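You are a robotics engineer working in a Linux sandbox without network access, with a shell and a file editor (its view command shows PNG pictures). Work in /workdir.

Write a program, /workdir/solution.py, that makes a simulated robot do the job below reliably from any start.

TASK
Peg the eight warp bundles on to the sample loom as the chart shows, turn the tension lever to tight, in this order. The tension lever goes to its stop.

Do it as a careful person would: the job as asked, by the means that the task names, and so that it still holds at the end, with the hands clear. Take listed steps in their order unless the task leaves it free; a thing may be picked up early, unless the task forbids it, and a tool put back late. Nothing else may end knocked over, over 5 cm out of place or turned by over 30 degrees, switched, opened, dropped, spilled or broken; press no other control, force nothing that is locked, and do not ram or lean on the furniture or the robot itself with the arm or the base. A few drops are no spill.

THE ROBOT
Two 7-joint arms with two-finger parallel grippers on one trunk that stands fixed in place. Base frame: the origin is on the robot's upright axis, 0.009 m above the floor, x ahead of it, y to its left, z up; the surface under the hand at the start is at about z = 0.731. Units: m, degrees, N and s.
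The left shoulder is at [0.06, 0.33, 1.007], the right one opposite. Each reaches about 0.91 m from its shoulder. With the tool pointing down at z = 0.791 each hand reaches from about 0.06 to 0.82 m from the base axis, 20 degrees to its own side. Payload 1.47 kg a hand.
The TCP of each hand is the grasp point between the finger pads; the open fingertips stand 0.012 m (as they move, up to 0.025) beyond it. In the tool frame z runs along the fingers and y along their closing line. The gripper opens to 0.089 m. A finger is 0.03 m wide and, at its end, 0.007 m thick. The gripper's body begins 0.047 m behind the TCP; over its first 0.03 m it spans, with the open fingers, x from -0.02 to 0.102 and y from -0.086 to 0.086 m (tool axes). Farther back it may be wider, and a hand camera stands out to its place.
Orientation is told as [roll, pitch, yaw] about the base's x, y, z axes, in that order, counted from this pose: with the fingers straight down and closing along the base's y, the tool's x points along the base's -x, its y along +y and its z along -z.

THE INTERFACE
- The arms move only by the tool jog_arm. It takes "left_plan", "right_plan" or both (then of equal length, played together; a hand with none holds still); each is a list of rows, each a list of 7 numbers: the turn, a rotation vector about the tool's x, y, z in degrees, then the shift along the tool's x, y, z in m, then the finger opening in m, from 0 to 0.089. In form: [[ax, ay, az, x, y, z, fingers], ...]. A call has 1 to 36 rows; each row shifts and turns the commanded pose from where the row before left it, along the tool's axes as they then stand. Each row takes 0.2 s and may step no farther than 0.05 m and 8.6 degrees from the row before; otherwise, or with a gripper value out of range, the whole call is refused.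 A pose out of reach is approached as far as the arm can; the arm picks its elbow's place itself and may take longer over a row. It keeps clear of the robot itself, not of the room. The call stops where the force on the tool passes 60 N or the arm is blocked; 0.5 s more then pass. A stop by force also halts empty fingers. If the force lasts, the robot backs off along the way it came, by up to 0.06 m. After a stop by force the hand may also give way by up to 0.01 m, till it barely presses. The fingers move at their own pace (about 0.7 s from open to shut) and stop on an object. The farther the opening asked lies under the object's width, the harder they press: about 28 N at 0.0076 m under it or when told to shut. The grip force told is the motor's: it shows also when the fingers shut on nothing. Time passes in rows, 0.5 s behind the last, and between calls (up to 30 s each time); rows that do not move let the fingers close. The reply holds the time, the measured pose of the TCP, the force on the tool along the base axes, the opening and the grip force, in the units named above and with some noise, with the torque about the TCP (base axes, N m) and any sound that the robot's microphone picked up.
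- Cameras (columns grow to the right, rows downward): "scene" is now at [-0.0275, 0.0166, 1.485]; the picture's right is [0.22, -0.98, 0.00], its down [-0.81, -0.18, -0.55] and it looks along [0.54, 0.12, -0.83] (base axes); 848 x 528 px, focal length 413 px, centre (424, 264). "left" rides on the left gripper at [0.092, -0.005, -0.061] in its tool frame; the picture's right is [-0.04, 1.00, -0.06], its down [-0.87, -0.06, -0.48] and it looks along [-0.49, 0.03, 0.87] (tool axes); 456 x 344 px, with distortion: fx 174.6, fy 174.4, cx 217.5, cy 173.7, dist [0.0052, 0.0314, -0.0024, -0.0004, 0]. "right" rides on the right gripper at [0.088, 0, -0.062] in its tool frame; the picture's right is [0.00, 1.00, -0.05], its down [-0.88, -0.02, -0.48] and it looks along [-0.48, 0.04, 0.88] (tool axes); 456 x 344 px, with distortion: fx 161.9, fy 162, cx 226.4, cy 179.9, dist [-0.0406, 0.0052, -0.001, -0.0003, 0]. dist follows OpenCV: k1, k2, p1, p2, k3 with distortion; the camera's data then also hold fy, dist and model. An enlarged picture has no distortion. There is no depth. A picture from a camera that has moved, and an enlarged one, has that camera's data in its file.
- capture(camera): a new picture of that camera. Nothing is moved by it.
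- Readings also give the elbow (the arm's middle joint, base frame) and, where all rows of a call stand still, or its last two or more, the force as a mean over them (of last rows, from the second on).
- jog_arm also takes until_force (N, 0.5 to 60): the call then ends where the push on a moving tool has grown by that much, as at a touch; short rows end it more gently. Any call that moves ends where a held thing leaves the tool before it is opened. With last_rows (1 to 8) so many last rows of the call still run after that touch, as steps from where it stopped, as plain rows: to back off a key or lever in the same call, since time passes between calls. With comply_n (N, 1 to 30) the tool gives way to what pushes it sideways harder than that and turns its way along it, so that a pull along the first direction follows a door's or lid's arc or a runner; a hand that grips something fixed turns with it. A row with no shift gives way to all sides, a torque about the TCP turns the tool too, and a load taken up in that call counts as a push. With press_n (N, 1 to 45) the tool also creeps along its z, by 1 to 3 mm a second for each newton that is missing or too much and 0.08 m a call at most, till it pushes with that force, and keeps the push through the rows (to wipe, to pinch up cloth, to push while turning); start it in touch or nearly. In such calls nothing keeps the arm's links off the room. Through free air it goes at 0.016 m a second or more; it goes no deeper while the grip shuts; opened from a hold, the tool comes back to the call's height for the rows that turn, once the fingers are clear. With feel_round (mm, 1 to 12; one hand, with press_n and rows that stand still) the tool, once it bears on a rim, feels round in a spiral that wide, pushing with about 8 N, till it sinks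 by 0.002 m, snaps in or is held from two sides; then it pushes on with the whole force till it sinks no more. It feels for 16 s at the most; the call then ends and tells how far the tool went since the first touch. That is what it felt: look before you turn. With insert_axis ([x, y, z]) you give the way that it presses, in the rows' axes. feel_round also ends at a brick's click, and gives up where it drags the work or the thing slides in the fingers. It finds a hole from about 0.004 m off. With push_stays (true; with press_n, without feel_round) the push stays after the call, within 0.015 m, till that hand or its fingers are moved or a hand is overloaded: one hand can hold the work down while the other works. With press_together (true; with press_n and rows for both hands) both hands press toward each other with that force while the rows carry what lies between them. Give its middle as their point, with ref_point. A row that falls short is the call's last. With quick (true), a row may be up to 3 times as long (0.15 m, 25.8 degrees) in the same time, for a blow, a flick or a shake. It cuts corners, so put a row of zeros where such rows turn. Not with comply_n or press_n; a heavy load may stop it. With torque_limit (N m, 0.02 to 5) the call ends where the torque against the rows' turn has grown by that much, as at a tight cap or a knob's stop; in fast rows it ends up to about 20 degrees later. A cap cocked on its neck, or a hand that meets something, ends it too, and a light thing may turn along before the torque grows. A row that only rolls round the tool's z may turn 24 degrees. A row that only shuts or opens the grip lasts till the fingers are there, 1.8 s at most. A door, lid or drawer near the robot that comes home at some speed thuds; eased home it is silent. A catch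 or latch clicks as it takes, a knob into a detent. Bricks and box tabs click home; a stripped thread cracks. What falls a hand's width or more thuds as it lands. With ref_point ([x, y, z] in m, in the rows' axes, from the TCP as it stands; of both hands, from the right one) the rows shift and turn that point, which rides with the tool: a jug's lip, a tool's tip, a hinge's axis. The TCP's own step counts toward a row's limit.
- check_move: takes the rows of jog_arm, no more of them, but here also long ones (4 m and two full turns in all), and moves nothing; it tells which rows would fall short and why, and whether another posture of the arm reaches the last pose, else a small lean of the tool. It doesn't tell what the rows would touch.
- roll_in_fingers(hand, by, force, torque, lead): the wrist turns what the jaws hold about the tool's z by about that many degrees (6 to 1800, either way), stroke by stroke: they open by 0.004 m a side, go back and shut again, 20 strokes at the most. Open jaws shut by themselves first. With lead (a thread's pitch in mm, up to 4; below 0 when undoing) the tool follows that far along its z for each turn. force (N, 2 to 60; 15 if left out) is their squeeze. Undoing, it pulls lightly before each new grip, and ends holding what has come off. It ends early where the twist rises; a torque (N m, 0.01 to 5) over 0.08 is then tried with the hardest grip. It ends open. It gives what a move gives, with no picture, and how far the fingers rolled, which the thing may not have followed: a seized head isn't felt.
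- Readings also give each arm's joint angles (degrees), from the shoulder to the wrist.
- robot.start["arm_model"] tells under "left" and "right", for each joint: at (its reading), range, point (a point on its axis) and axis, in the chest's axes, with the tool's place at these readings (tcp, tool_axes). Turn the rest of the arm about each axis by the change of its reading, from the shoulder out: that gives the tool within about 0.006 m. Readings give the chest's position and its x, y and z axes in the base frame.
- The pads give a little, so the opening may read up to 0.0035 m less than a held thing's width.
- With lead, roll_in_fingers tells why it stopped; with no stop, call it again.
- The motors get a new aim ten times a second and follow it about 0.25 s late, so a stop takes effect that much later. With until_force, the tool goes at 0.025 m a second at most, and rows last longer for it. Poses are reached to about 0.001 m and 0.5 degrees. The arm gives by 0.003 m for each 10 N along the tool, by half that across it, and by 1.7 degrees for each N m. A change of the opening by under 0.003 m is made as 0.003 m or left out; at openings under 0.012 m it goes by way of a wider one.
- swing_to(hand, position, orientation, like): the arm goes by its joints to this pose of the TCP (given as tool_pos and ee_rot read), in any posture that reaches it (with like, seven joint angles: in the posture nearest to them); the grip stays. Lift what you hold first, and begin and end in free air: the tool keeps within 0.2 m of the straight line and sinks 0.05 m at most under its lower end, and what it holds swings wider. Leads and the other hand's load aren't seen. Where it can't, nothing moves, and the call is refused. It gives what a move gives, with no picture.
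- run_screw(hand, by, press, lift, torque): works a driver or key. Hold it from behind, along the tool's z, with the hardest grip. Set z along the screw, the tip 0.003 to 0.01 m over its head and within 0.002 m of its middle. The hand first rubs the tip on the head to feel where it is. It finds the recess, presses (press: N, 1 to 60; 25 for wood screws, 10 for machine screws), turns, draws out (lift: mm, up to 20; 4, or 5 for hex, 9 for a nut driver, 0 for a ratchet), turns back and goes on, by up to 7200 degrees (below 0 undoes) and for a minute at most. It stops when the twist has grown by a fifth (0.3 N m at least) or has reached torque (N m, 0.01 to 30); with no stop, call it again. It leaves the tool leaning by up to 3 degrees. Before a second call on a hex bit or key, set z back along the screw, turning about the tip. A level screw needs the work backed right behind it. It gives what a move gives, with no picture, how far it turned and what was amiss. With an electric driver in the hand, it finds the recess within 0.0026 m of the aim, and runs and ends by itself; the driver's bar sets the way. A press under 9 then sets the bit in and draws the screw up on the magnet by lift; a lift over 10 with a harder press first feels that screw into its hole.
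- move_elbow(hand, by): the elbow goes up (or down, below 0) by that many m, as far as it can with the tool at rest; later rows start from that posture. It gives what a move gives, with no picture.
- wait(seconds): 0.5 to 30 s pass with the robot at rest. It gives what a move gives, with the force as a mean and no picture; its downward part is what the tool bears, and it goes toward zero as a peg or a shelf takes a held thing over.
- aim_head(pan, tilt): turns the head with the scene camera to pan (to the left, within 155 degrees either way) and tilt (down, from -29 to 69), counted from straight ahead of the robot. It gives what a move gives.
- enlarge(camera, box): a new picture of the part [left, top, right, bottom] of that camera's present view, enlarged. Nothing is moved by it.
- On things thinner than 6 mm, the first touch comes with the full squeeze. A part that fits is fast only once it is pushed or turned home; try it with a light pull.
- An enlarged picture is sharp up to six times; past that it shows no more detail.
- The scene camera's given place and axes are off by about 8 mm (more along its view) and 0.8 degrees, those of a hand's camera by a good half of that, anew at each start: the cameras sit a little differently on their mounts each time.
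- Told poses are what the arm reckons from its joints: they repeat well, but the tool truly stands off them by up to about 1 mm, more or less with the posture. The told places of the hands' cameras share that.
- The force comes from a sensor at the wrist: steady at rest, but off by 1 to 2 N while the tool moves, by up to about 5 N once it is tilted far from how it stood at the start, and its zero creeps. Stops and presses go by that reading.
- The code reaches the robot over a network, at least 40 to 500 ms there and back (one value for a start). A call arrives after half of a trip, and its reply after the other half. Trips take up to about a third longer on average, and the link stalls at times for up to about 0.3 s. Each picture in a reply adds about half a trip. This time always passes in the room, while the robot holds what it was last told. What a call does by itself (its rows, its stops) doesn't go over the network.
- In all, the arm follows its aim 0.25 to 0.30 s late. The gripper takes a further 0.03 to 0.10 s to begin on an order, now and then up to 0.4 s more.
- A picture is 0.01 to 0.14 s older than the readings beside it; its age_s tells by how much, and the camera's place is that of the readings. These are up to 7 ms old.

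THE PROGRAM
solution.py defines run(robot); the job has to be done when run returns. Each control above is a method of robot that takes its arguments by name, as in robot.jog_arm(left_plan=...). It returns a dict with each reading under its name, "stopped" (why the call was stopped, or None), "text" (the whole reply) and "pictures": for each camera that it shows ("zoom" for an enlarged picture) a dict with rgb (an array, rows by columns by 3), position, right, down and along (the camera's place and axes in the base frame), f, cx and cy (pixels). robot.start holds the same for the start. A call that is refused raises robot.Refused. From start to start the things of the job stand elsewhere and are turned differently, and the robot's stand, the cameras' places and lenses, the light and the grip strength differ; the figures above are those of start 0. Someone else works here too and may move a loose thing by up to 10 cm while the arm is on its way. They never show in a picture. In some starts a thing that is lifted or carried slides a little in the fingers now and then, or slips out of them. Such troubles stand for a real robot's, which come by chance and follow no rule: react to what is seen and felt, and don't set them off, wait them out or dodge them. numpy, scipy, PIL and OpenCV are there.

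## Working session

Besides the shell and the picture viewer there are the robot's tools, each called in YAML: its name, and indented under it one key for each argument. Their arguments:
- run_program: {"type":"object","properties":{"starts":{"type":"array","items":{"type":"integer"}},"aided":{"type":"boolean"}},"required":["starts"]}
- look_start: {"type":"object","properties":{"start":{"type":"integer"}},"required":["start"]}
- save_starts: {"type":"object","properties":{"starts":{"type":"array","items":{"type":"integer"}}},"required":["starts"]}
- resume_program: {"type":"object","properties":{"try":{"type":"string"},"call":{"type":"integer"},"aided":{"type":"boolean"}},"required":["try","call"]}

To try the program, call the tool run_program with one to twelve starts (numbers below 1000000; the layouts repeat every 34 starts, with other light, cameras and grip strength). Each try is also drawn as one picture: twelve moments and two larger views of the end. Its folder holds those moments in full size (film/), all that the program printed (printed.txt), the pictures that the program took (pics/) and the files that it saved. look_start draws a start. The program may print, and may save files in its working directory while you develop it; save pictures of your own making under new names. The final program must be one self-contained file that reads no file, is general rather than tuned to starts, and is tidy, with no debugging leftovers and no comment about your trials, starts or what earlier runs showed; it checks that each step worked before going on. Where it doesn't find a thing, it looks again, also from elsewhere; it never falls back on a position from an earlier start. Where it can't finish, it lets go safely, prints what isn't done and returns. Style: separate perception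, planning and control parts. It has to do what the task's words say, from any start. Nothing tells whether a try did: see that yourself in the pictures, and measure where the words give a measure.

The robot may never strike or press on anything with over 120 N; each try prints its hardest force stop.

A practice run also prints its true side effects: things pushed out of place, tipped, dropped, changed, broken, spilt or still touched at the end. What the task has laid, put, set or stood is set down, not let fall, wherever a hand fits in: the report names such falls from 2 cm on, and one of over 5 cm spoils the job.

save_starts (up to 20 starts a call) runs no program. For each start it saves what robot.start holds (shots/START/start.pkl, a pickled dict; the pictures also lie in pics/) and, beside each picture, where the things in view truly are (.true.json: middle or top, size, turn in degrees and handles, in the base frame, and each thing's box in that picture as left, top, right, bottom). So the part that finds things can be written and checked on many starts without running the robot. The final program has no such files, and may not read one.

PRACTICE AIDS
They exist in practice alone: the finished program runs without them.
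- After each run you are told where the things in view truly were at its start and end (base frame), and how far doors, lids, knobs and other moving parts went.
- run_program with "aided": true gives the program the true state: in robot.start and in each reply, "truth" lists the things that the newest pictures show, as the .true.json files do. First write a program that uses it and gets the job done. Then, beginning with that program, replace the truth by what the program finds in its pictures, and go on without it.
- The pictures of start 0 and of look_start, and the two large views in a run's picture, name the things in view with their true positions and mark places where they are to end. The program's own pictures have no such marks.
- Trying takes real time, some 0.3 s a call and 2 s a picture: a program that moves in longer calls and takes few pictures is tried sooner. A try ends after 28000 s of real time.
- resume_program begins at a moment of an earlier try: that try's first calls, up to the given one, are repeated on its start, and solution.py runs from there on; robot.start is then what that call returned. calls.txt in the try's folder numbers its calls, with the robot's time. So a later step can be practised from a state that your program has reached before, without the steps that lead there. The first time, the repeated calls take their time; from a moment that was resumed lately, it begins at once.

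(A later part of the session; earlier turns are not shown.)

run_program:
  starts: [34,39,46,48,37,45,47,52,54,55,56,57]

```text
start 34: the program ran to its end; ended at 2414 s after 1087 calls; force stops 0; side effects: none; picture: runs/028_start34/film.png
truly, at the start (base frame, m): warp bundle middle [0.52, 0.492, 0.74]; warp peg middle [0.561, 0.601, 0.744], turned 130.0 degrees; warp peg middle [0.479, 0.382, 0.738], turned -54.0 degrees; warp bundle middle [0.532, -0.129, 0.74]; warp peg middle [0.502, -0.217, 0.744], turned 134.0 degrees; warp peg middle [0.531, -0.016, 0.738], turned 152.0 degrees; warp bundle middle [0.591, 0.553, 0.744]; warp peg middle [0.479, 0.535, 0.744], turned -97.0 degrees; warp peg middle [0.701, 0.547, 0.738], turned -150.0 degrees; warp bundle middle [0.602, -0.173, 0.744]; warp peg middle [0.496, -0.148, 0.744], turned 155.0 degrees; warp peg middle [0.709, -0.178, 0.738], turned 165.0 degrees; warp bundle middle [0.549, 0.341, 0.733]; warp peg middle [0.435, 0.363, 0.738], turned 107.0 degrees; warp peg middle [0.669, 0.334, 0.738], turned -89.0 degrees; warp bundle middle [0.313, -0.078, 0.708]
truly, at the end (base frame, m): warp bundle middle [0.533, 0.278, 0.807]; warp peg middle [0.653, 0.278, 0.816], turned -131.0 degrees; warp peg middle [0.414, 0.277, 0.815], turned -104.0 degrees; warp bundle middle [0.533, 0.248, 0.808]; warp peg middle [0.653, 0.248, 0.815], turned -70.0 degrees; warp bundle middle [0.534, 0.218, 0.807]; warp peg middle [0.653, 0.218, 0.816], turned 162.0 degrees; warp peg middle [0.414, 0.217, 0.815], turned -106.0 degrees; warp bundle middle [0.534, 0.188, 0.807]; warp peg middle [0.414, 0.187, 0.817], turned 82.0 degrees; warp peg middle [0.653, 0.188, 0.815], turned 76.0 degrees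; warp bundle middle [0.534, 0.158, 0.807]; warp peg middle [0.653, 0.158, 0.816], turned 12.0 degrees; warp peg middle [0.415, 0.157, 0.816], turned -106.0 degrees; warp bundle middle [0.534, 0.128, 0.807]; warp peg middle [0.654, 0.128, 0.815], turned 137.0 degrees
1087 All bundles are pegged on and the lever is at tight.

start 39: the program ran to its end; ended at 1592 s after 892 calls; force stops 0; side effects: none; picture: runs/028_start39/film.png
truly, at the start (base frame, m): warp bundle middle [0.595, 0.366, 0.745]; warp peg middle [0.483, 0.38, 0.746], turned -145.0 degrees; warp peg middle [0.702, 0.355, 0.74], turned 61.0 degrees; warp bundle middle [0.513, -0.21, 0.74]; warp peg middle [0.52, -0.091, 0.74], turned 144.0 degrees; warp peg middle [0.514, -0.328, 0.747], turned -59.0 degrees; warp bundle middle [0.605, 0.48, 0.745]; warp peg middle [0.512, 0.498, 0.746], turned 140.0 degrees; warp peg middle [0.702, 0.473, 0.74], turned -168.0 degrees; warp bundle middle [0.639, -0.325, 0.737]; warp peg middle [0.645, -0.319, 0.74], turned 33.0 degrees; warp peg middle [0.653, -0.28, 0.74], turned 164.0 degrees; warp bundle middle [0.458, 0.521, 0.743]; warp peg middle [0.514, 0.589, 0.74], turned -9.0 degrees; warp bundle middle [0.467, -0.377, 0.734]; warp peg middle [0.353, -0.354, 0.74], turned 179.0 degrees
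truly, at the end (base frame, m): warp bundle middle [0.515, 0.208, 0.809]; warp peg middle [0.634, 0.194, 0.816], turned 5.0 degrees; warp peg middle [0.396, 0.222, 0.817], turned 77.0 degrees; warp bundle middle [0.512, 0.179, 0.809]; warp peg middle [0.393, 0.192, 0.817], turned 51.0 degrees; warp peg middle [0.63, 0.165, 0.817], turned 75.0 degrees; warp bundle middle [0.508, 0.149, 0.809]; warp peg middle [0.627, 0.135, 0.818], turned 13.0 degrees; warp peg middle [0.389, 0.162, 0.817], turned -95.0 degrees; warp bundle middle [0.505, 0.119, 0.809]; warp peg middle [0.623, 0.105, 0.818], turned -53.0 degrees; warp peg middle [0.386, 0.133, 0.816], turned 38.0 degrees; warp bundle middle [0.501, 0.089, 0.809]; warp peg middle [0.382, 0.103, 0.816], turned -143.0 degrees; warp peg middle [0.62, 0.075, 0.817], turned 177.0 degrees; warp bundle middle [0.498, 0.059, 0.809]
892 All bundles are pegged on and the lever is at tight.

start 46: the program ran to its end; ended at 2166 s after 1116 calls; force stops 0; side effects: none; picture: runs/028_start46/film.png
truly, at the start (base frame, m): warp bundle middle [0.436, 0.402, 0.748]; warp peg middle [0.422, 0.396, 0.753], turned 61.0 degrees; warp peg middle [0.512, 0.43, 0.753], turned 81.0 degrees; warp bundle middle [0.269, -0.23, 0.753]; warp peg middle [0.23, -0.241, 0.747], turned -141.0 degrees; warp peg middle [0.245, -0.189, 0.747], turned 87.0 degrees; warp bundle middle [0.484, 0.471, 0.75]; warp peg middle [0.378, 0.437, 0.753], turned 135.0 degrees; warp peg middle [0.588, 0.476, 0.747], turned -7.0 degrees; warp bundle middle [0.413, -0.265, 0.748]; warp peg middle [0.337, -0.321, 0.753], turned -43.0 degrees; warp peg middle [0.481, -0.235, 0.753], turned 0.0 degrees; warp bundle middle [0.383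, 0.525, 0.744]; warp peg middle [0.285, 0.581, 0.747], turned 107.0 degrees; warp peg middle [0.484, 0.477, 0.753], turned -96.0 degrees; warp bundle middle [0.42, -0.436, 0.742]
truly, at the end (base frame, m): warp bundle middle [0.428, 0.166, 0.816]; warp peg middle [0.547, 0.163, 0.824], turned -98.0 degrees; warp peg middle [0.308, 0.169, 0.824], turned -19.0 degrees; warp bundle middle [0.427, 0.136, 0.816]; warp peg middle [0.546, 0.133, 0.824], turned -21.0 degrees; warp peg middle [0.307, 0.139, 0.824], turned 103.0 degrees; warp bundle middle [0.426, 0.106, 0.816]; warp peg middle [0.546, 0.103, 0.824], turned 104.0 degrees; warp peg middle [0.307, 0.109, 0.824], turned -56.0 degrees; warp bundle middle [0.426, 0.076, 0.816]; warp peg middle [0.545, 0.073, 0.824], turned -46.0 degrees; warp peg middle [0.306, 0.079, 0.824], turned 44.0 degrees; warp bundle middle [0.425, 0.046, 0.816]; warp peg middle [0.545, 0.043, 0.824], turned -100.0 degrees; warp peg middle [0.305, 0.049, 0.825], turned -155.0 degrees; warp bundle middle [0.424, 0.016, 0.816]
313 Setback: the fingers came down on something.
1116 All bundles are pegged on and the lever is at tight.

start 48: the program ran to its end; ended at 1862 s after 943 calls; force stops 0; side effects: none; picture: runs/028_start48/film.png
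truly, at the start (base frame, m): warp bundle middle [0.504, 0.463, 0.748]; warp peg middle [0.543, 0.471, 0.753], turned -87.0 degrees; warp peg middle [0.483, 0.537, 0.746], turned 108.0 degrees; warp bundle middle [0.563, -0.23, 0.744]; warp peg middle [0.546, -0.2, 0.75], turned -63.0 degrees; warp peg middle [0.596, -0.286, 0.75], turned -75.0 degrees; warp bundle middle [0.532, 0.475, 0.749]; warp peg middle [0.445, 0.489, 0.75], turned 141.0 degrees; warp peg middle [0.631, 0.517, 0.744], turned 169.0 degrees; warp bundle middle [0.682, -0.057, 0.738]; warp peg middle [0.588, -0.086, 0.744], turned -66.0 degrees; warp bundle middle [0.545, 0.361, 0.748]; warp peg middle [0.515, 0.415, 0.753], turned -22.0 degrees; warp peg middle [0.639, 0.329, 0.744], turned 166.0 degrees; warp bundle middle [0.726, -0.138, 0.739]; warp peg middle [0.724, -0.178, 0.744], turned -92.0 degrees
truly, at the end (base frame, m): warp bundle middle [0.499, 0.197, 0.813]; warp peg middle [0.618, 0.206, 0.822], turned 74.0 degrees; warp peg middle [0.38, 0.188, 0.82], turned -71.0 degrees; warp bundle middle [0.501, 0.167, 0.813]; warp peg middle [0.62, 0.176, 0.821], turned 130.0 degrees; warp peg middle [0.382, 0.158, 0.822], turned 21.0 degrees; warp bundle middle [0.503, 0.137, 0.812]; warp peg middle [0.623, 0.146, 0.82], turned 158.0 degrees; warp peg middle [0.384, 0.128, 0.821], turned 139.0 degrees; warp bundle middle [0.506, 0.107, 0.813]; warp peg middle [0.386, 0.098, 0.821], turned -101.0 degrees; warp peg middle [0.625, 0.116, 0.822], turned 10.0 degrees; warp bundle middle [0.508, 0.077, 0.812]; warp peg middle [0.627, 0.086, 0.821], turned 81.0 degrees; warp peg middle [0.389, 0.068, 0.821], turned 58.0 degrees; warp bundle middle [0.51, 0.047, 0.812]
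943 All bundles are pegged on and the lever is at tight.

start 37: the program ran to its end; ended at 1923 s after 1112 calls; force stops 0; side effects: none; picture: runs/028_start37/film.png
truly, at the start (base frame, m): warp bundle middle [0.582, 0.537, 0.753]; warp peg middle [0.622, 0.478, 0.758], turned -19.0 degrees; warp peg middle [0.587, 0.611, 0.752], turned 0.0 degrees; warp bundle middle [0.573, -0.279, 0.752]; warp peg middle [0.51, -0.353, 0.752], turned -92.0 degrees; warp peg middle [0.661, -0.292, 0.757], turned -47.0 degrees; warp bundle middle [0.598, 0.526, 0.758]; warp peg middle [0.491, 0.472, 0.758], turned 110.0 degrees; warp peg middle [0.697, 0.582, 0.752], turned -155.0 degrees; warp bundle middle [0.77, -0.003, 0.752]; warp peg middle [0.745, -0.01, 0.757], turned 34.0 degrees; warp peg middle [0.774, 0.051, 0.752], turned 171.0 degrees; warp bundle middle [0.397, 0.485, 0.759]; warp peg middle [0.368, 0.542, 0.752], turned 102.0 degrees; warp peg middle [0.362, 0.496, 0.752], turned 0.0 degrees; warp bundle middle [0.482, -0.282, 0.755]
truly, at the end (base frame, m): warp bundle middle [0.56, 0.245, 0.821]; warp peg middle [0.441, 0.236, 0.829], turned 168.0 degrees; warp peg middle [0.679, 0.254, 0.829], turned 145.0 degrees; warp bundle middle [0.562, 0.215, 0.821]; warp peg middle [0.682, 0.224, 0.829], turned -160.0 degrees; warp peg middle [0.443, 0.206, 0.83], turned -11.0 degrees; warp bundle middle [0.565, 0.185, 0.822]; warp peg middle [0.684, 0.194, 0.831], turned -130.0 degrees; warp peg middle [0.445, 0.176, 0.829], turned -103.0 degrees; warp bundle middle [0.567, 0.155, 0.822]; warp peg middle [0.686, 0.164, 0.829], turned -69.0 degrees; warp peg middle [0.448, 0.147, 0.83], turned -147.0 degrees; warp bundle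 middle [0.569, 0.125, 0.822]; warp peg middle [0.689, 0.134, 0.829], turned 82.0 degrees; warp peg middle [0.45, 0.117, 0.83], turned -52.0 degrees; warp bundle middle [0.571, 0.096, 0.821]
1112 All bundles are pegged on and the lever is at tight.

start 45: the program ran to its end; ended at 2059 s after 1207 calls; force stops 0; side effects: none; picture: runs/028_start45/film.png
truly, at the start (base frame, m): warp bundle middle [0.603, 0.466, 0.745]; warp peg middle [0.497, 0.483, 0.746], turned 111.0 degrees; warp peg middle [0.699, 0.444, 0.74], turned -1.0 degrees; warp bundle middle [0.595, -0.034, 0.735]; warp peg middle [0.683, -0.01, 0.74], turned 94.0 degrees; warp peg middle [0.575, -0.021, 0.745], turned -7.0 degrees; warp bundle middle [0.714, 0.342, 0.735]; warp peg middle [0.707, 0.357, 0.74], turned -61.0 degrees; warp peg middle [0.732, 0.333, 0.744], turned 52.0 degrees; warp bundle middle [0.632, -0.148, 0.745]; warp peg middle [0.555, -0.189, 0.746], turned -168.0 degrees; warp peg middle [0.732, -0.166, 0.74], turned -166.0 degrees; warp bundle middle [0.58, 0.529, 0.741]; warp peg middle [0.52, 0.445, 0.746], turned 129.0 degrees; warp peg middle [0.61, 0.598, 0.74], turned 98.0 degrees; warp bundle middle [0.447, -0.08, 0.742]
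truly, at the end (base frame, m): warp bundle middle [0.555, 0.246, 0.807]; warp peg middle [0.674, 0.253, 0.817], turned -41.0 degrees; warp peg middle [0.436, 0.239, 0.817], turned -101.0 degrees; warp bundle middle [0.557, 0.216, 0.809]; warp peg middle [0.677, 0.223, 0.817], turned -16.0 degrees; warp peg middle [0.438, 0.209, 0.817], turned 24.0 degrees; warp bundle middle [0.559, 0.186, 0.81]; warp peg middle [0.44, 0.179, 0.817], turned 109.0 degrees; warp peg middle [0.679, 0.193, 0.818], turned -10.0 degrees; warp bundle middle [0.561, 0.156, 0.809]; warp peg middle [0.442, 0.149, 0.817], turned -67.0 degrees; warp peg middle [0.68, 0.163, 0.817], turned 69.0 degrees; warp bundle middle [0.563, 0.126, 0.807]; warp peg middle [0.682, 0.133, 0.817], turned 169.0 degrees; warp peg middle [0.443, 0.119, 0.817], turned 50.0 degrees; warp bundle middle [0.565, 0.096, 0.809]
1032 Setback: the fingers did not get hold.
1207 All bundles are pegged on and the lever is at tight.

start 47: the program ran to its end; ended at 1715 s after 1075 calls; force stops 0; side effects: none; picture: runs/028_start47/film.png
truly, at the start (base frame, m): warp bundle middle [0.563, 0.319, 0.741]; warp peg middle [0.622, 0.248, 0.74], turned 0.0 degrees; warp peg middle [0.59, 0.382, 0.74], turned 156.0 degrees; warp bundle middle [0.397, -0.298, 0.739]; warp peg middle [0.402, -0.38, 0.74], turned 175.0 degrees; warp peg middle [0.368, -0.265, 0.75], turned -79.0 degrees; warp bundle middle [0.475, 0.524, 0.746]; warp peg middle [0.356, 0.523, 0.746], turned 147.0 degrees; warp peg middle [0.586, 0.542, 0.74], turned -124.0 degrees; warp bundle middle [0.467, -0.126, 0.741]; warp peg middle [0.505, -0.113, 0.746], turned -121.0 degrees; warp peg middle [0.434, -0.091, 0.742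], turned 153.0 degrees; warp bundle middle [0.541, 0.601, 0.738]; warp peg middle [0.48, 0.622, 0.74], turned 75.0 degrees; warp peg middle [0.562, 0.609, 0.74], turned 169.0 degrees; warp bundle middle [0.455, -0.345, 0.735]
truly, at the end (base frame, m): warp bundle middle [0.428, 0.227, 0.808]; warp peg middle [0.309, 0.222, 0.817], turned 138.0 degrees; warp peg middle [0.547, 0.232, 0.817], turned 168.0 degrees; warp bundle middle [0.429, 0.197, 0.809]; warp peg middle [0.31, 0.193, 0.817], turned 8.0 degrees; warp peg middle [0.549, 0.202, 0.817], turned 28.0 degrees; warp bundle middle [0.43, 0.167, 0.808]; warp peg middle [0.55, 0.172, 0.817], turned -152.0 degrees; warp peg middle [0.311, 0.163, 0.817], turned -73.0 degrees; warp bundle middle [0.432, 0.137, 0.808]; warp peg middle [0.551, 0.142, 0.817], turned 125.0 degrees; warp peg middle [0.312, 0.133, 0.817], turned -45.0 degrees; warp bundle middle [0.433, 0.107, 0.809]; warp peg middle [0.552, 0.112, 0.817], turned 167.0 degrees; warp peg middle [0.313, 0.103, 0.817], turned 107.0 degrees; warp bundle middle [0.434, 0.077, 0.809]
1075 All bundles are pegged on and the lever is at tight.

start 52: the program ran to its end; ended at 1757 s after 937 calls; force stops 0; side effects: none; picture: runs/028_start52/film.png
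truly, at the start (base frame, m): warp bundle middle [0.473, 0.625, 0.748]; warp peg middle [0.498, 0.647, 0.75], turned 113.0 degrees; warp peg middle [0.421, 0.649, 0.75], turned -141.0 degrees; warp bundle middle [0.586, -0.009, 0.746]; warp peg middle [0.505, -0.022, 0.75], turned -65.0 degrees; warp peg middle [0.664, -0.011, 0.75], turned 13.0 degrees; warp bundle middle [0.447, 0.632, 0.747]; warp peg middle [0.331, 0.616, 0.751], turned 16.0 degrees; warp peg middle [0.553, 0.669, 0.75], turned 40.0 degrees; warp bundle middle [0.44, -0.17, 0.756]; warp peg middle [0.503, -0.147, 0.757], turned 6.0 degrees; warp peg middle [0.345, -0.207, 0.753], turned -177.0 degrees; warp bundle middle [0.447, 0.355, 0.745]; warp peg middle [0.348, 0.341, 0.75], turned -94.0 degrees; warp peg middle [0.511, 0.375, 0.75], turned -151.0 degrees; warp bundle middle [0.429, -0.271, 0.755]
truly, at the end (base frame, m): warp bundle middle [0.444, 0.276, 0.82]; warp peg middle [0.325, 0.264, 0.828], turned -50.0 degrees; warp peg middle [0.563, 0.287, 0.828], turned -93.0 degrees; warp bundle middle [0.447, 0.246, 0.819]; warp peg middle [0.328, 0.234, 0.827], turned -98.0 degrees; warp peg middle [0.566, 0.258, 0.827], turned 21.0 degrees; warp bundle middle [0.45, 0.216, 0.819]; warp peg middle [0.331, 0.204, 0.827], turned -126.0 degrees; warp peg middle [0.569, 0.228, 0.828], turned -136.0 degrees; warp bundle middle [0.453, 0.186, 0.819]; warp peg middle [0.334, 0.174, 0.827], turned -162.0 degrees; warp peg middle [0.572, 0.198, 0.827], turned -68.0 degrees; warp bundle middle [0.457, 0.156, 0.82]; warp peg middle [0.337, 0.144, 0.827], turned 114.0 degrees; warp peg middle [0.575, 0.168, 0.828], turned 52.0 degrees; warp bundle middle [0.459, 0.126, 0.818]
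937 All bundles are pegged on and the lever is at tight.

start 54: the program ran to its end; ended at 2128 s after 1071 calls; force stops 0; side effects: none; picture: runs/028_start54/film.png
truly, at the start (base frame, m): warp bundle middle [0.507, 0.327, 0.744]; warp peg middle [0.433, 0.334, 0.743], turned -109.0 degrees; warp peg middle [0.583, 0.328, 0.743], turned 112.0 degrees; warp bundle middle [0.602, -0.033, 0.74]; warp peg middle [0.644, -0.032, 0.743], turned -115.0 degrees; warp peg middle [0.589, -0.075, 0.749], turned 175.0 degrees; warp bundle middle [0.476, 0.61, 0.741]; warp peg middle [0.441, 0.523, 0.749], turned 41.0 degrees; warp peg middle [0.568, 0.664, 0.743], turned 45.0 degrees; warp bundle middle [0.556, -0.172, 0.749]; warp peg middle [0.443, -0.188, 0.749], turned 32.0 degrees; warp peg middle [0.662, -0.182, 0.743], turned -78.0 degrees; warp bundle middle [0.509, 0.353, 0.738]; warp peg middle [0.391, 0.358, 0.743], turned 158.0 degrees; warp peg middle [0.629, 0.361, 0.743], turned -74.0 degrees; warp bundle middle [0.379, -0.204, 0.754]
truly, at the end (base frame, m): warp bundle middle [0.495, 0.268, 0.813]; warp peg middle [0.615, 0.268, 0.82], turned -67.0 degrees; warp peg middle [0.376, 0.267, 0.82], turned -163.0 degrees; warp bundle middle [0.495, 0.238, 0.813]; warp peg middle [0.615, 0.238, 0.82], turned 75.0 degrees; warp peg middle [0.376, 0.237, 0.821], turned -47.0 degrees; warp bundle middle [0.495, 0.208, 0.812]; warp peg middle [0.376, 0.207, 0.82], turned -42.0 degrees; warp peg middle [0.615, 0.208, 0.82], turned 135.0 degrees; warp bundle middle [0.495, 0.177, 0.812]; warp peg middle [0.376, 0.177, 0.82], turned 17.0 degrees; warp peg middle [0.615, 0.178, 0.821], turned -31.0 degrees; warp bundle middle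 [0.496, 0.148, 0.813]; warp peg middle [0.615, 0.148, 0.82], turned 16.0 degrees; warp peg middle [0.376, 0.147, 0.821], turned -166.0 degrees; warp bundle middle [0.496, 0.118, 0.813]
1071 All bundles are pegged on and the lever is at tight.

start 55: the program ran to its end; ended at 1821 s after 1017 calls; force stops 0; side effects: none; picture: runs/028_start55/film.png
truly, at the start (base frame, m): warp bundle middle [0.457, 0.368, 0.744]; warp peg middle [0.464, 0.404, 0.764], turned 79.0 degrees; warp peg middle [0.492, 0.39, 0.748], turned 148.0 degrees; warp bundle middle [0.588, -0.312, 0.748]; warp peg middle [0.477, -0.316, 0.748], turned 133.0 degrees; warp peg middle [0.685, -0.265, 0.742], turned -103.0 degrees; warp bundle middle [0.427, 0.554, 0.737]; warp peg middle [0.492, 0.514, 0.742], turned -108.0 degrees; warp peg middle [0.443, 0.597, 0.742], turned 0.0 degrees; warp bundle middle [0.552, -0.163, 0.744]; warp peg middle [0.489, -0.1, 0.742], turned 86.0 degrees; warp peg middle [0.621, -0.136, 0.742], turned 79.0 degrees; warp bundle middle [0.593, 0.412, 0.748]; warp peg middle [0.615, 0.313, 0.742], turned -172.0 degrees; warp peg middle [0.613, 0.521, 0.742], turned 72.0 degrees; warp bundle middle [0.523, -0.33, 0.742]
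truly, at the end (base frame, m): warp bundle middle [0.474, 0.171, 0.811]; warp peg middle [0.355, 0.159, 0.819], turned 51.0 degrees; warp peg middle [0.593, 0.183, 0.819], turned 81.0 degrees; warp bundle middle [0.477, 0.141, 0.811]; warp peg middle [0.358, 0.129, 0.819], turned -29.0 degrees; warp peg middle [0.596, 0.153, 0.819], turned 25.0 degrees; warp bundle middle [0.48, 0.111, 0.811]; warp peg middle [0.361, 0.1, 0.82], turned -86.0 degrees; warp peg middle [0.599, 0.123, 0.819], turned -44.0 degrees; warp bundle middle [0.483, 0.081, 0.811]; warp peg middle [0.602, 0.093, 0.819], turned 114.0 degrees; warp peg middle [0.364, 0.07, 0.82], turned 171.0 degrees; warp bundle middle [0.486, 0.052, 0.811]; warp peg middle [0.367, 0.04, 0.819], turned 80.0 degrees; warp peg middle [0.605, 0.063, 0.819], turned -100.0 degrees; warp bundle middle [0.489, 0.022, 0.811]
1017 All bundles are pegged on and the lever is at tight.

start 56: the program ran to its end; ended at 1745 s after 1019 calls; force stops 0; side effects: none; picture: runs/028_start56/film.png
truly, at the start (base frame, m): warp bundle middle [0.54, 0.398, 0.762]; warp peg middle [0.426, 0.415, 0.763], turned 90.0 degrees; warp peg middle [0.657, 0.394, 0.757], turned -56.0 degrees; warp bundle middle [0.521, -0.244, 0.762]; warp peg middle [0.456, -0.272, 0.763], turned -119.0 degrees; warp peg middle [0.619, -0.239, 0.757], turned 172.0 degrees; warp bundle middle [0.485, 0.556, 0.757]; warp peg middle [0.543, 0.569, 0.758], turned 49.0 degrees; warp peg middle [0.484, 0.597, 0.757], turned 97.0 degrees; warp bundle middle [0.517, -0.166, 0.762]; warp peg middle [0.417, -0.2, 0.763], turned -58.0 degrees; warp peg middle [0.617, -0.187, 0.757], turned -10.0 degrees; warp bundle middle [0.403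, 0.429, 0.762]; warp peg middle [0.298, 0.418, 0.757], turned 9.0 degrees; warp peg middle [0.501, 0.442, 0.763], turned 61.0 degrees; warp bundle middle [0.546, -0.118, 0.761]
truly, at the end (base frame, m): warp bundle middle [0.467, 0.234, 0.825]; warp peg middle [0.586, 0.231, 0.834], turned 42.0 degrees; warp peg middle [0.348, 0.237, 0.835], turned 51.0 degrees; warp bundle middle [0.466, 0.204, 0.825]; warp peg middle [0.347, 0.207, 0.834], turned -62.0 degrees; warp peg middle [0.586, 0.201, 0.835], turned 89.0 degrees; warp bundle middle [0.466, 0.174, 0.825]; warp peg middle [0.346, 0.177, 0.833], turned 126.0 degrees; warp peg middle [0.585, 0.171, 0.834], turned -17.0 degrees; warp bundle middle [0.465, 0.144, 0.825]; warp peg middle [0.345, 0.147, 0.834], turned -146.0 degrees; warp peg middle [0.584, 0.141, 0.834], turned -46.0 degrees; warp bundle middle [0.464, 0.114, 0.826]; warp peg middle [0.345, 0.117, 0.835], turned -165.0 degrees; warp peg middle [0.584, 0.111, 0.833], turned -167.0 degrees; warp bundle middle [0.463, 0.084, 0.826]
1019 All bundles are pegged on and the lever is at tight.

start 57: the program ran to its end; ended at 1842 s after 1156 calls; force stops 0; side effects: none; picture: runs/028_start57/film.png
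truly, at the start (base frame, m): warp bundle middle [0.575, 0.326, 0.75]; warp peg middle [0.505, 0.282, 0.745], turned 179.0 degrees; warp bundle middle [0.524, -0.338, 0.75]; warp peg middle [0.409, -0.306, 0.751], turned 61.0 degrees; warp peg middle [0.631, -0.378, 0.745], turned 163.0 degrees; warp bundle middle [0.552, 0.499, 0.744]; warp peg middle [0.555, 0.513, 0.749], turned 47.0 degrees; warp peg middle [0.576, 0.551, 0.745], turned 109.0 degrees; warp bundle middle [0.534, -0.266, 0.75]; warp peg middle [0.435, -0.252, 0.751], turned 129.0 degrees; warp peg middle [0.64, -0.243, 0.745], turned 172.0 degrees; warp bundle middle [0.513, 0.269, 0.74]; warp peg middle [0.436, 0.26, 0.745], turned 147.0 degrees; warp peg middle [0.591, 0.255, 0.745], turned -92.0 degrees; warp bundle middle [0.422, -0.288, 0.751]; warp peg middle [0.313, -0.278, 0.745], turned 90.0 degrees
truly, at the end (base frame, m): warp bundle middle [0.502, 0.184, 0.815]; warp peg middle [0.382, 0.19, 0.822], turned 100.0 degrees; warp peg middle [0.621, 0.178, 0.822], turned -137.0 degrees; warp bundle middle [0.5, 0.154, 0.814]; warp peg middle [0.62, 0.148, 0.822], turned 90.0 degrees; warp peg middle [0.381, 0.16, 0.822], turned -48.0 degrees; warp bundle middle [0.499, 0.124, 0.814]; warp peg middle [0.618, 0.118, 0.822], turned 118.0 degrees; warp peg middle [0.379, 0.13, 0.822], turned 101.0 degrees; warp bundle middle [0.497, 0.094, 0.814]; warp peg middle [0.378, 0.1, 0.822], turned -157.0 degrees; warp peg middle [0.617, 0.088, 0.822], turned -73.0 degrees; warp bundle middle [0.496, 0.064, 0.814]; warp peg middle [0.615, 0.058, 0.822], turned 114.0 degrees; warp peg middle [0.376, 0.07, 0.822], turned -45.0 degrees; warp bundle middle [0.494, 0.034, 0.814]
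990 Setback: the pegs could not be taken the right way.
1156 All bundles are pegged on and the lever is at tight.
```

```bash
cd /workdir; cp -r src /tmp/src_028; ls runs/028_start34/film | tail -4; for s in 34 39 46 48 37 45 47 52 54 55 56 57; do echo "$s: $(grep -E 'lever |stop at' runs/028_start$s/log.txt | grep -v '>>>' | sed 's/.*\] //' | tr '\n' ' ') hooked $(grep -c HOOKED runs/028_start$s/log.txt) laid $(grep -c 'laid down' runs/028_start$s/log.txt) thud $(grep -c thud runs/028_start$s/log.txt) press $(grep -c PRESS runs/028_start$s/log.txt)"; done; awk -F'[][ ]' '$2>860 && $2<1010' runs/028_start57/log.txt | cut -c1-170 | grep -v "seek" | head -50
```

```text
08_1354s.png
09_1667s.png
10_1955s.png
11_2414s.png
34: lever 34.0 stop at -26.691718798335376 lever -25.0  hooked 3 laid 4 thud 0 press 0
39: lever 34.0 stop at -27.047831416446233 lever -24.0  hooked 0 laid 1 thud 0 press 0
46: lever 34.0 stop at -27.566042085491976 lever -25.0  hooked 0 laid 1 thud 0 press 0
48: lever 34.0 stop at -27.12090597641167 lever -25.0  hooked 1 laid 1 thud 0 press 0
37: lever 33.0 stop at -26.957807445931202 lever -24.0  hooked 0 laid 1 thud 0 press 0
45: lever 32.0 stop at -26.914807642948706 lever -25.0  hooked 0 laid 2 thud 0 press 0
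47: lever 34.0 stop at -26.577421916196435 lever -24.0  hooked 0 laid 0 thud 0 press 0
52: lever 33.0 stop at -26.714430914472004 lever -25.0  hooked 0 laid 0 thud 0 press 0
54: lever 32.0 stop at -27.257658800244215 lever -25.0  hooked 0 laid 2 thud 0 press 1
55: lever 35.0 stop at -26.379489323593223 lever -23.0  hooked 0 laid 1 thud 0 press 0
56: lever 35.0 stop at -26.284574837300077 lever -24.0  hooked 0 laid 0 thud 0 press 0
57: lever 34.0 stop at -26.73916124291965 lever -25.0  hooked 0 laid 1 thud 1 press 0
[866 t=1363] pinched 0.0159 [0.006  0.0028 0.0169] [-0.3  0.   0.2]
[880 t=1402] catch right 0.0159 length 0.236 [ 11.   4. -11. 141. 131. 134.  52.]
[881 t=1406]   ! astray pass_to left [-0.0005  0.0005  0.0092] [-0.2    -1.2197  0.6873] [ 13.6  -4.   18.  106.  100.   59.7  74.4] t: 1406.0|left_tool_pos: [0.4588, -0.
[881 t=1406] let_hang left 0.0159
[882 t=1408]   ! pass_to jog_arm None ['heard: thud'] [(0.0159, array([-0.1,  0.2,  4.2])), (0.0155, array([-0.7,  0. , -4.2]))]
[883 t=1409]   ! let_hang jog_arm stopped in row 4 (left hand): the force on the tool changed by as much as was asked; the commanded pose now lies on the row's line, as f
[885 t=1412] let_hang left 0.0599
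[894 t=1423] catch left 0.0159 length 0.236 [ 21.  39.  24. 106. 144. 122.  23.]
[900 t=1441] let_hang left 0.0596
[900 t=1441] inspect None [None, (0, array([0., 0., 0.]))]
[913 t=1459] catch left 0.0159 length 0.236 [ 26.  38.  17. 106. 148. 124.  26.]
[919 t=1477] let_hang left 0.0596
[919 t=1477] inspect None [None, (0, array([0., 0., 0.]))]
[930 t=1492] catch left 0.0159 length 0.236 [ 33.  43.  13. 100. 156. 130.  28.]
[936 t=1510] let_hang left 0.0596
[936 t=1510] inspect None [None, (0, array([0., 0., 0.]))]
[945 t=1521] catch left 0.0159 length 0.236 [ 39.  28.  -2. 114. 153. 120.  34.]
[951 t=1538] let_hang left 0.0596
[951 t=1538] inspect None [None, (0, array([0., 0., 0.]))]
[960 t=1549] catch left 0.0159 length 0.236 [ 34.  42.  12. 102. 157. 131.  29.]
[966 t=1566] let_hang left 0.0596
[966 t=1566] inspect None [None, (0, array([0., 0., 0.]))]
[975 t=1577] catch left 0.0159 length 0.236 [ 41.  35.   1. 109. 159. 127.  34.]
[981 t=1594] let_hang left 0.0596
[981 t=1594] inspect None [None, (0, array([0., 0., 0.]))]
[990 t=1605] catch left 0.0159 length 0.236 [ 46.  27. -10. 116. 154. 118.  37.]
[990 t=1605] >>> Setback: the pegs could not be taken the right way.
[994 t=1611] let_hang left 0.0596
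[1003 t=1633]   ! lay_down jog_arm stopped in row 7 (right hand): the force on the tool changed by as much as was asked; the commanded pose now lies on the row's line, as
[1005 t=1637] laid down [-0.0152 -0.4956  0.1746]
```

```bash
cd /workdir; cat src/s_string.py
```

```text
# ======================================================================================
# Control: getting both pegs of a bundle the right way into the hands
# ======================================================================================

def between_pads(peg):
    return [peg.at(HEAD_MIDDLE)[1] / 0.002, peg.axis[1] / 0.03]


def hanging(peg):
    return [max(angle_between(peg.axis, Z) - 22.0, 0.0) / 1.5]


class Station:
    """The place in free air where a bundle is passed from hand to hand."""

    def __init__(self, rig, loom):
        self.rig, self.top = rig, station_top(loom, rig.hands)
        self.length = CORD_LENGTH

    def hold_up(self, hand):
        goal = bringing(hand.held.at(BAND), self.top, inward(hand.side, 0.0, -180.0))
        if not hand.is_at(goal):
            withdraw(hand.other)
            park(hand.other)
            insist(hand.carry(goal) or not hand.has_peg, "the bundle could not be held up")
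        return hand.has_peg

    def find_hanging(self, hand):
        """The peg at the cord's lower end, once it hangs still; None if it is not seen."""
        def seek(place, reach):
            guesses = [Peg(place, Z)] + [Peg(place, turn(Z, way) @ turn(X, 16.0) @ Z) for way in range(0, 360, 45)]
            peg, share = seek_peg(hand.look(place, reach + 0.025), guesses, reach, hanging)
            is_below = angle_between(self.top - peg.seat, Z) < 20.0 and peg.seat[2] < self.top[2] - 0.08
            return peg if share > 0.55 and is_below and norm(peg.seat - place) < 2.0 * reach else None

        recent, misses = [], 0
        for _ in range(30):
            peg = seek(recent[-1].seat if recent else self.top - (CORD_LENGTH - 0.05 * (misses % 3)) * Z, 0.045)
            recent, misses = (recent[-2:] + [peg], misses) if peg else ([], misses + 1)
            if misses > 8 or not hand.other.has_peg:
                return None
            if peg is None or max(peg.gap(earlier) for earlier in recent) > 0.004:
                recent = recent[-1:]
                self.rig.wait(2.3)
            elif len(recent) == 3:
                break
        return peg

    def catch(self, hand):
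        """Take the hanging peg by its head, from below."""
        hand.opening, hand.held = WIDE_OPEN, None
        watch = pose_of(self.top - (self.length - 0.01) * Z + 0.09 * hand.side * Y, inward(hand.side, 0.0, -180.0))
        if not hand.carry(watch):
            return
        peg = self.find_hanging(hand)
        if not hand.other.has_peg:
            return
        insist(peg, "the hanging peg is not to be seen")
        from_side = hand.look(peg.ends, 0.02)
        if not hand.move(catching_pose(hand.side, peg) @ pose_of(-0.04 * Z), opening=0.06):
            return
        from_below = hand.look(peg.ends, 0.02)
        closer, share = fit_peg([from_side, from_below], peg)
        peg = closer if share > 0.5 else peg
        self.length = min(norm(self.top - peg.at(BAND)), CORD_LENGTH)
        if hand.move(catching_pose(hand.side, peg), step=0.015):
            hand.grip(0.0)
            hand.held = HELD
        if not hand.has_peg:
            hand.let_go(0.06)
            hand.move(hand.aim @ pose_of(-0.05 * Z), watch)

    def pass_to(self, places, attitudes, bulge):
        return self.rig.move({hand: passing_path(hand.side, hand.aim, hand.held, places[hand], attitudes, bulge)
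                              for hand in self.rig.hands}, step=0.03)

    def let_hang(self, hand):
        """Bring this hand under the other one, and leave its peg hanging there."""
        places = {hand.other: self.top, hand: self.top - (self.length - 0.025) * Z}
        if self.pass_to(places, [0.0, -180.0], 0.3 * self.length) and hand.other.has_peg:
            hand.move(shifted(hand.aim, -0.02 * Z), step=0.005, until_force=3.0)
            if hand.other.has_peg:
                hand.let_go(hand.width + 0.014)
                hand.move(hand.aim @ pose_of(-0.07 * Z), opening=0.06, step=0.015)
                self.length = CORD_LENGTH

    def inspect(self):
        """Let each camera measure the peg in the other hand. Returns the colour of the bands; None if it failed."""
        places = {hand: self.top - 0.245 * Z + 0.045 * hand.side * Y for hand in self.rig.hands}
        if not self.pass_to(places, [-10.0, 0.0], 0.04):
            return None
        colours = []
        for hand in self.rig.hands:
            view = hand.other.look(HELD.moved(hand.pose).ends, 0.015).within(hand.pose)
            guesses = [HELD.moved(pose_of(HELD.at(HEAD_MIDDLE), turn(Y, tilt)) @ pose_of(-HELD.at(HEAD_MIDDLE)))
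                       for tilt in (0, -12, 12, -25, 25)]
            peg, share = seek_peg(view, guesses, 0.014, between_pads)
            if share < 0.45:
                self.let_hang(hand)
                return None
            colours.append(peg_colours(view, peg)[1] * white_balance(view, [peg]))
            hand.held = Peg(peg.seat * (X + Z), unit(peg.axis * (X + Z)))
        return np.mean(colours, 0)

    def take_both_pegs(self):
        """Go on until each hand has one peg ready for its hole. Returns the bundle's colour."""
        self.length = CORD_LENGTH
        for _ in range(16):
            holders = [hand for hand in self.rig.hands if hand.has_peg]
            unready = [hand for hand in holders if not is_ready(hand.held)]
            insist(holders, "the bundle slipped out of the fingers")
            if len(holders) == 1:
                if self.hold_up(holders[0]):
                    self.catch(holders[0].other)
            elif unready:
                self.let_hang(max(unready, key=lambda hand: hand.held.gap(HELD)))
            else:
                colour = self.inspect()
                if colour is not None and all(hand.has_peg and is_ready(hand.held) for hand in holders):
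                    return colour
        raise Trouble("the pegs could not be taken the right way")


def withdraw(hand):
    """Draw back an empty hand that is still at its work."""
    if hand.opening < 0.08:
        hand.let_go(hand.opening or min(hand.width + 0.014, WIDE_OPEN))
        hand.move(hand.aim @ pose_of(-0.08 * Z), step=0.02)


# ======================================================================================
# Control: pegging a bundle on to the loom
# ======================================================================================

HARDEST_PUSH = 48.0


def depth_in(hand, socket):
    return socket.hole[2] - apply(hand.pose, hand.held.at(PIN_TIP))[2]


def hover(sockets, height, spread=1.0):
    """For each hand the pose at this height over its hole, with the hands so far apart against the holes."""
    middle = np.mean([socket.hole for socket in sockets.values()], 0)
    return {hand: socket.pose(hand.side, hand.held, height * Z + (spread - 1.0) * (socket.hole - middle))
            for hand, socket in sockets.items()}


def move_over(rig, sockets, stages, **options):
    poses = [hover(sockets, *stage) for stage in stages]
    return (rig.move({hand: [stage[hand] for stage in poses] for hand in sockets}, **options)
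            and all(hand.has_peg for hand in sockets))


def bring_over(rig, sockets):
    """Carry the bundle over its lane, lower its cord between the pins of the raddle, and aim each pin at its hole."""
    turning = {hand: [pose_of(pose[:3, 3] + 0.04 * hand.side * Y, inward(hand.side, -30.0, 0.0))]
               for hand, pose in hover(sockets, 0.28, 0.6).items()}
    if not (rig.move(turning, step=0.035) and move_over(rig, sockets, [(0.15, 0.7), (0.11, 0.7)], step=0.03)
            and move_over(rig, sockets, [(0.09, 0.9), (0.06, 1.03), (0.035, 1.03)], step=0.005, until_force=7.0)):
        return False
    for hand, socket in sockets.items():
        view = hand.look([socket.hole, *hand.held.moved(hand.pose).ends], 0.012)
        hand.held, hole = refit_held(view.within(hand.pose), hand.held), centre_hole(view, socket.hole)
        if hole is not None:
            socket.hole = hole
    return move_over(rig, sockets, [(0.006, 1.03), (0.004, 1.0)], step=0.01)


def push_down(hand, free_force, most, way):
    """Push in short steps till a click, this load or the end of this way; then take the load off.

    A side load jams the pin in its hole, so the hand gives way to that first.
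    """
    clicks, lowest = hand.rig.clicks, hand.pose[2, 3] - way
    for _ in range(45):
        load = hand.force - free_force
        if hand.rig.clicks > clicks or load[2] > most or hand.pose[2, 3] < lowest:
            break
        yielding = np.clip(np.interp(load[2], [0.0, 8.0], [0.00005, 0.0004]) * (X + Y) * load, -0.001, 0.001)
        jams = load[2] > 8.0 and norm(load[:2]) > 1.5
        hand.move(shifted(hand.aim, yielding - (0.0 if jams else 0.002) * Z), loaded=True)
    hand.relax(free_force)
    return hand.rig.clicks > clicks


def enter(hand, socket, free_force):
    """Slide the pin into the mouth of its hole, trying round about if it meets the rim. Returns whether it is in."""
    around = [turn(Z, socket.yaw + way) @ (0.003 * X) for way in (90, -90, 30, -150, 150, -30)]
    for offset in [0 * X, *around]:
        hand.move(*(socket.pose(hand.side, hand.held, offset + height * Z) for height in (0.004, -0.002)), loaded=True)
        socket.has_clicked = push_down(hand, free_force, 5.0, 0.005)
        if depth_in(hand, socket) > 0.003 or not hand.has_peg:
            return hand.has_peg
        hand.move(shifted(hand.aim, 0.006 * Z))
    return False


def peg_on(rig, sockets):
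    """Push both pegs in and let go of them; but lift both clear again if one does not enter. Returns whether they are in."""
    if bring_over(rig, sockets):
        free_forces = {hand: hand.force for hand in sockets}
        if all(enter(hand, socket, free_forces[hand]) for hand, socket in sockets.items()):
            for hand, socket in sockets.items():
                socket.has_clicked = socket.has_clicked or push_down(hand, free_forces[hand], HARDEST_PUSH, PIN_TIP)
            for hand in sockets:
                hand.opening, hand.held = 0.03, None
            rig.move({hand: [hand.aim] for hand in sockets})
            rig.move({hand: [shifted(hand.aim, 0.06 * Z)] for hand in sockets}, step=0.02)
            return True
    middle = np.mean([hand.aim[:3, 3] for hand in sockets], 0)
    rig.move({hand: [shifted(hand.aim, 0.03 * Z), shifted(hand.aim, 0.1 * Z + 0.3 * (middle - hand.aim[:3, 3]))]
              for hand in sockets}, step=0.015)
    return False


def press_home(hand, socket):
    """Press on the peg's head with the shut fingers. Returns whether it clicked."""
    def tips_at(height):
        axes = turn(Z, socket.yaw) @ inward(hand.side, -80.0, 0.0)
        return bringing(FINGERTIP * Z, socket.hole + (height - HEAD_END) * Z, axes)

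    hand.move(tips_at(0.04), opening=0.0, step=0.015)
    free_force = hand.force
    hand.move(tips_at(PIN_TIP), step=0.005, until_force=6.0)
    has_clicked = push_down(hand, free_force, HARDEST_PUSH, hand.pose[2, 3] - tips_at(-0.003)[2, 3])
    hand.move(tips_at(0.04), step=0.02)
    hand.grip(0.03)
    return has_clicked


def make_sure(hand, socket):
    """Whether the peg is home in the end; it is pressed again unless it has clicked and is seen to sit."""
    def sits():
        return is_seated(hand.look(Peg(socket.hole, -Z).ends, 0.02), socket.hole)

    return socket.has_clicked and sits() or press_home(hand, socket) or socket.has_clicked or sits()
```

```bash
cd /workdir; awk -F'[][ ]' '$2>866 && $2<920' runs/028_start57/log.txt | cut -c1-200 | head -50; cat dev/pv.py; ls runs/028_start57/ | awk -F_ '$2>865 && $2<920' | tr '\n' ' '
```

```text
[873 t=1394]   seek seek 0.88 [ 0.4528 -0.1406  1.2731] [0.01 0.24 0.97] gap 14.4
[874 t=1394]   seek seek 0.89 [ 0.4527 -0.1405  1.273 ] [0.   0.27 0.96] gap 8.6
[875 t=1394]   seek seek 0.88 [ 0.4527 -0.1406  1.2731] [-0.    0.26  0.97] gap 8.6
[880 t=1402] catch right 0.0159 length 0.236 [ 11.   4. -11. 141. 131. 134.  52.]
[881 t=1406]   ! astray pass_to left [-0.0005  0.0005  0.0092] [-0.2    -1.2197  0.6873] [ 13.6  -4.   18.  106.  100.   59.7  74.4] t: 1406.0|left_tool_pos: [0.4588, -0.1228, 1.2921]|left_ee_rot: [15
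[881 t=1406] let_hang left 0.0159
[882 t=1408]   ! pass_to jog_arm None ['heard: thud'] [(0.0159, array([-0.1,  0.2,  4.2])), (0.0155, array([-0.7,  0. , -4.2]))]
[883 t=1409]   ! let_hang jog_arm stopped in row 4 (left hand): the force on the tool changed by as much as was asked; the commanded pose now lies on the row's line, as far along as the tool got [] [(
[885 t=1412] let_hang left 0.0599
[887 t=1415]   seek seek 0.78 [ 0.4647 -0.1356  1.2344] [ 0.25 -0.    0.97] gap 33.7
[888 t=1415]   seek seek 0.74 [ 0.4648 -0.1354  1.2345] [0.25 0.01 0.97] gap 8.1
[889 t=1415]   seek seek 0.76 [ 0.4647 -0.1353  1.2345] [0.25 0.01 0.97] gap 8.1
[894 t=1423] catch left 0.0159 length 0.236 [ 21.  39.  24. 106. 144. 122.  23.]
[896 t=1430]   seek inspect 0.38 [ 0.0217 -0.0003  0.0613] [ 0.51 -0.03  0.86] gap 48.9
[900 t=1441] let_hang left 0.0596
[900 t=1441] inspect None [None, (0, array([0., 0., 0.]))]
[902 t=1443]   seek seek 0.63 [ 0.456  -0.1438  1.2336] [-0.24  0.07  0.97] gap 35.1
[903 t=1443]   seek seek 0.81 [ 0.4568 -0.1396  1.2319] [-0.24  0.    0.97] gap 9.6
[905 t=1448]   seek seek 0.81 [ 0.4569 -0.1364  1.2308] [-0.24 -0.02  0.97] gap 8.8
[907 t=1452]   seek seek 0.78 [ 0.457  -0.1363  1.2307] [-0.24 -0.03  0.97] gap 7.9
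[908 t=1452]   seek seek 0.8 [ 0.457  -0.1368  1.2308] [-0.24 -0.03  0.97] gap 7.7
[913 t=1459] catch left 0.0159 length 0.236 [ 26.  38.  17. 106. 148. 124.  26.]
[915 t=1466]   seek inspect 0.43 [-0.0175  0.0021  0.0487] [-0.69  0.02  0.72] gap 17.3
[919 t=1477] let_hang left 0.0596
[919 t=1477] inspect None [None, (0, array([0., 0., 0.]))]
exec(open('/workdir/dev/lib.py').read())
# usage: pv.py WIDTH COLS run:call ...
ims=[];labs=[]; W=int(sys.argv[1])
for a in sys.argv[3:]:
    r,n=a.split(':')
    for f in glob.glob(f'/workdir/runs/{r.replace("s","_start")}/d_{int(n):04d}_*'):
        v=loadpk(f); v=v[0] if isinstance(v,list) else v
        im=u8(v.rgb); ims.append(cv2.resize(im,None,fx=W/max(im.shape[:2]),fy=W/max(im.shape[:2]),interpolation=cv2.INTER_AREA)); labs.append(a+' '+f.split('/d_')[1][5:-4])
show(ims,int(sys.argv[2]),labels=labs)
d_0873_peg_seek.pkl d_0874_peg_seek.pkl d_0875_peg_seek.pkl d_0887_peg_seek.pkl d_0888_peg_seek.pkl d_0889_peg_seek.pkl d_0896_peg_inspect.pkl d_0902_peg_seek.pkl d_0903_peg_seek.pkl d_0905_peg_seek.pkl d_0907_peg_seek.pkl d_0908_peg_seek.pkl d_0915_peg_inspect.pkl 
```

```bash
cd /workdir; rm -f /tmp/m.png; ls runs/028_start57/ | grep inspect | tr '\n' ' '; python3 dev/pv.py 380 4 028s57:875 028s57:889 028s57:896 028s57:915 028s57:932 028s57:947 028s57:962 028s57:977; grep -n "inspect" runs/028_start57/log.txt | cut -c1-150 | tail -24
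```

```text
d_0093_peg_inspect.pkl d_0094_peg_inspect.pkl d_0218_peg_inspect.pkl d_0219_peg_inspect.pkl d_0336_peg_inspect.pkl d_0337_peg_inspect.pkl d_0445_peg_inspect.pkl d_0446_peg_inspect.pkl d_0560_peg_inspect.pkl d_0561_peg_inspect.pkl d_0667_peg_inspect.pkl d_0668_peg_inspect.pkl d_0789_peg_inspect.pkl d_0790_peg_inspect.pkl d_0896_peg_inspect.pkl d_0915_peg_inspect.pkl d_0932_peg_inspect.pkl d_0947_peg_inspect.pkl d_0962_peg_inspect.pkl d_0977_peg_inspect.pkl d_1057_peg_inspect.pkl d_1058_peg_inspect.pkl 171:[560 t=936]   seek inspect 0.79 [-0.0119  0.0012  0.0349] [-0.47  0.    0.89] gap 6.0
172:[561 t=936]   seek inspect 0.81 [-0.0157  0.0002  0.0371] [-0.46  0.    0.89] gap 7.4
173:[561 t=936] inspect [ 64.1176 152.0962 150.8369] [(8, array([ 1.3,  0. , -2.9])), (8, array([-2.5,  0. , -0.7]))]
205:[667 t=1095]   seek inspect 0.81 [-0.0098  0.0001  0.0395] [-0.34 -0.03  0.94] gap 1.3
206:[668 t=1095]   seek inspect 0.81 [-0.0122  0.0004  0.0398] [-0.44 -0.02  0.9 ] gap 3.1
207:[668 t=1095] inspect [ 59.3923  93.1074 161.6414] [(0, array([0.6, 0. , 0.5])), (6, array([0.3, 0. , 1.7]))]
239:[789 t=1269]   seek inspect 0.82 [-0.0133  0.0005  0.0387] [-0.47  0.03  0.88] gap 4.7
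240:[790 t=1269]   seek inspect 0.79 [-0.013   0.0003  0.0363] [-0.46 -0.    0.89] gap 5.3
241:[790 t=1269] inspect [215.8541 203.2391 188.3564] [(8, array([-0.1,  0. ,  0.9])), (7, array([ 0.1,  0. , -1.6]))]
277:[896 t=1430]   seek inspect 0.38 [ 0.0217 -0.0003  0.0613] [ 0.51 -0.03  0.86] gap 48.9
279:[900 t=1441] inspect None [None, (0, array([0., 0., 0.]))]
286:[915 t=1466]   seek inspect 0.43 [-0.0175  0.0021  0.0487] [-0.69  0.02  0.72] gap 17.3
288:[919 t=1477] inspect None [None, (0, array([0., 0., 0.]))]
294:[932 t=1499]   seek inspect 0.4 [-0.0351  0.0048  0.0279] [-0.74  0.01  0.67] gap 34.0
296:[936 t=1510] inspect None [None, (0, array([0., 0., 0.]))]
301:[947 t=1528]   seek inspect 0.41 [-0.023   0.0009  0.0395] [-0.96  0.01  0.27] gap 23.0
303:[951 t=1538] inspect None [None, (0, array([0., 0., 0.]))]
308:[962 t=1556]   seek inspect 0.41 [-0.0359  0.0033  0.029 ] [-0.74  0.01  0.67] gap 34.1
310:[966 t=1566] inspect None [None, (0, array([0., 0., 0.]))]
315:[977 t=1584]   seek inspect 0.43 [-0.0339  0.0031  0.0249] [-0.7   0.01  0.71] gap 33.4
317:[981 t=1594] inspect None [None, (0, array([0., 0., 0.]))]
341:[1057 t=1740]   seek inspect 0.8 [-0.0104  0.0004  0.0381] [-0.37  0.01  0.93] gap 1.2
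342:[1058 t=1740]   seek inspect 0.81 [-0.0107  0.0001  0.0406] [-0.34 -0.02  0.94] gap 1.8
343:[1058 t=1740] inspect [111.4137  76.9492 155.6334] [(2, array([ 0.8,  0. , -0.6])), (0, array([-0.3,  0. ,  1.6]))]
```

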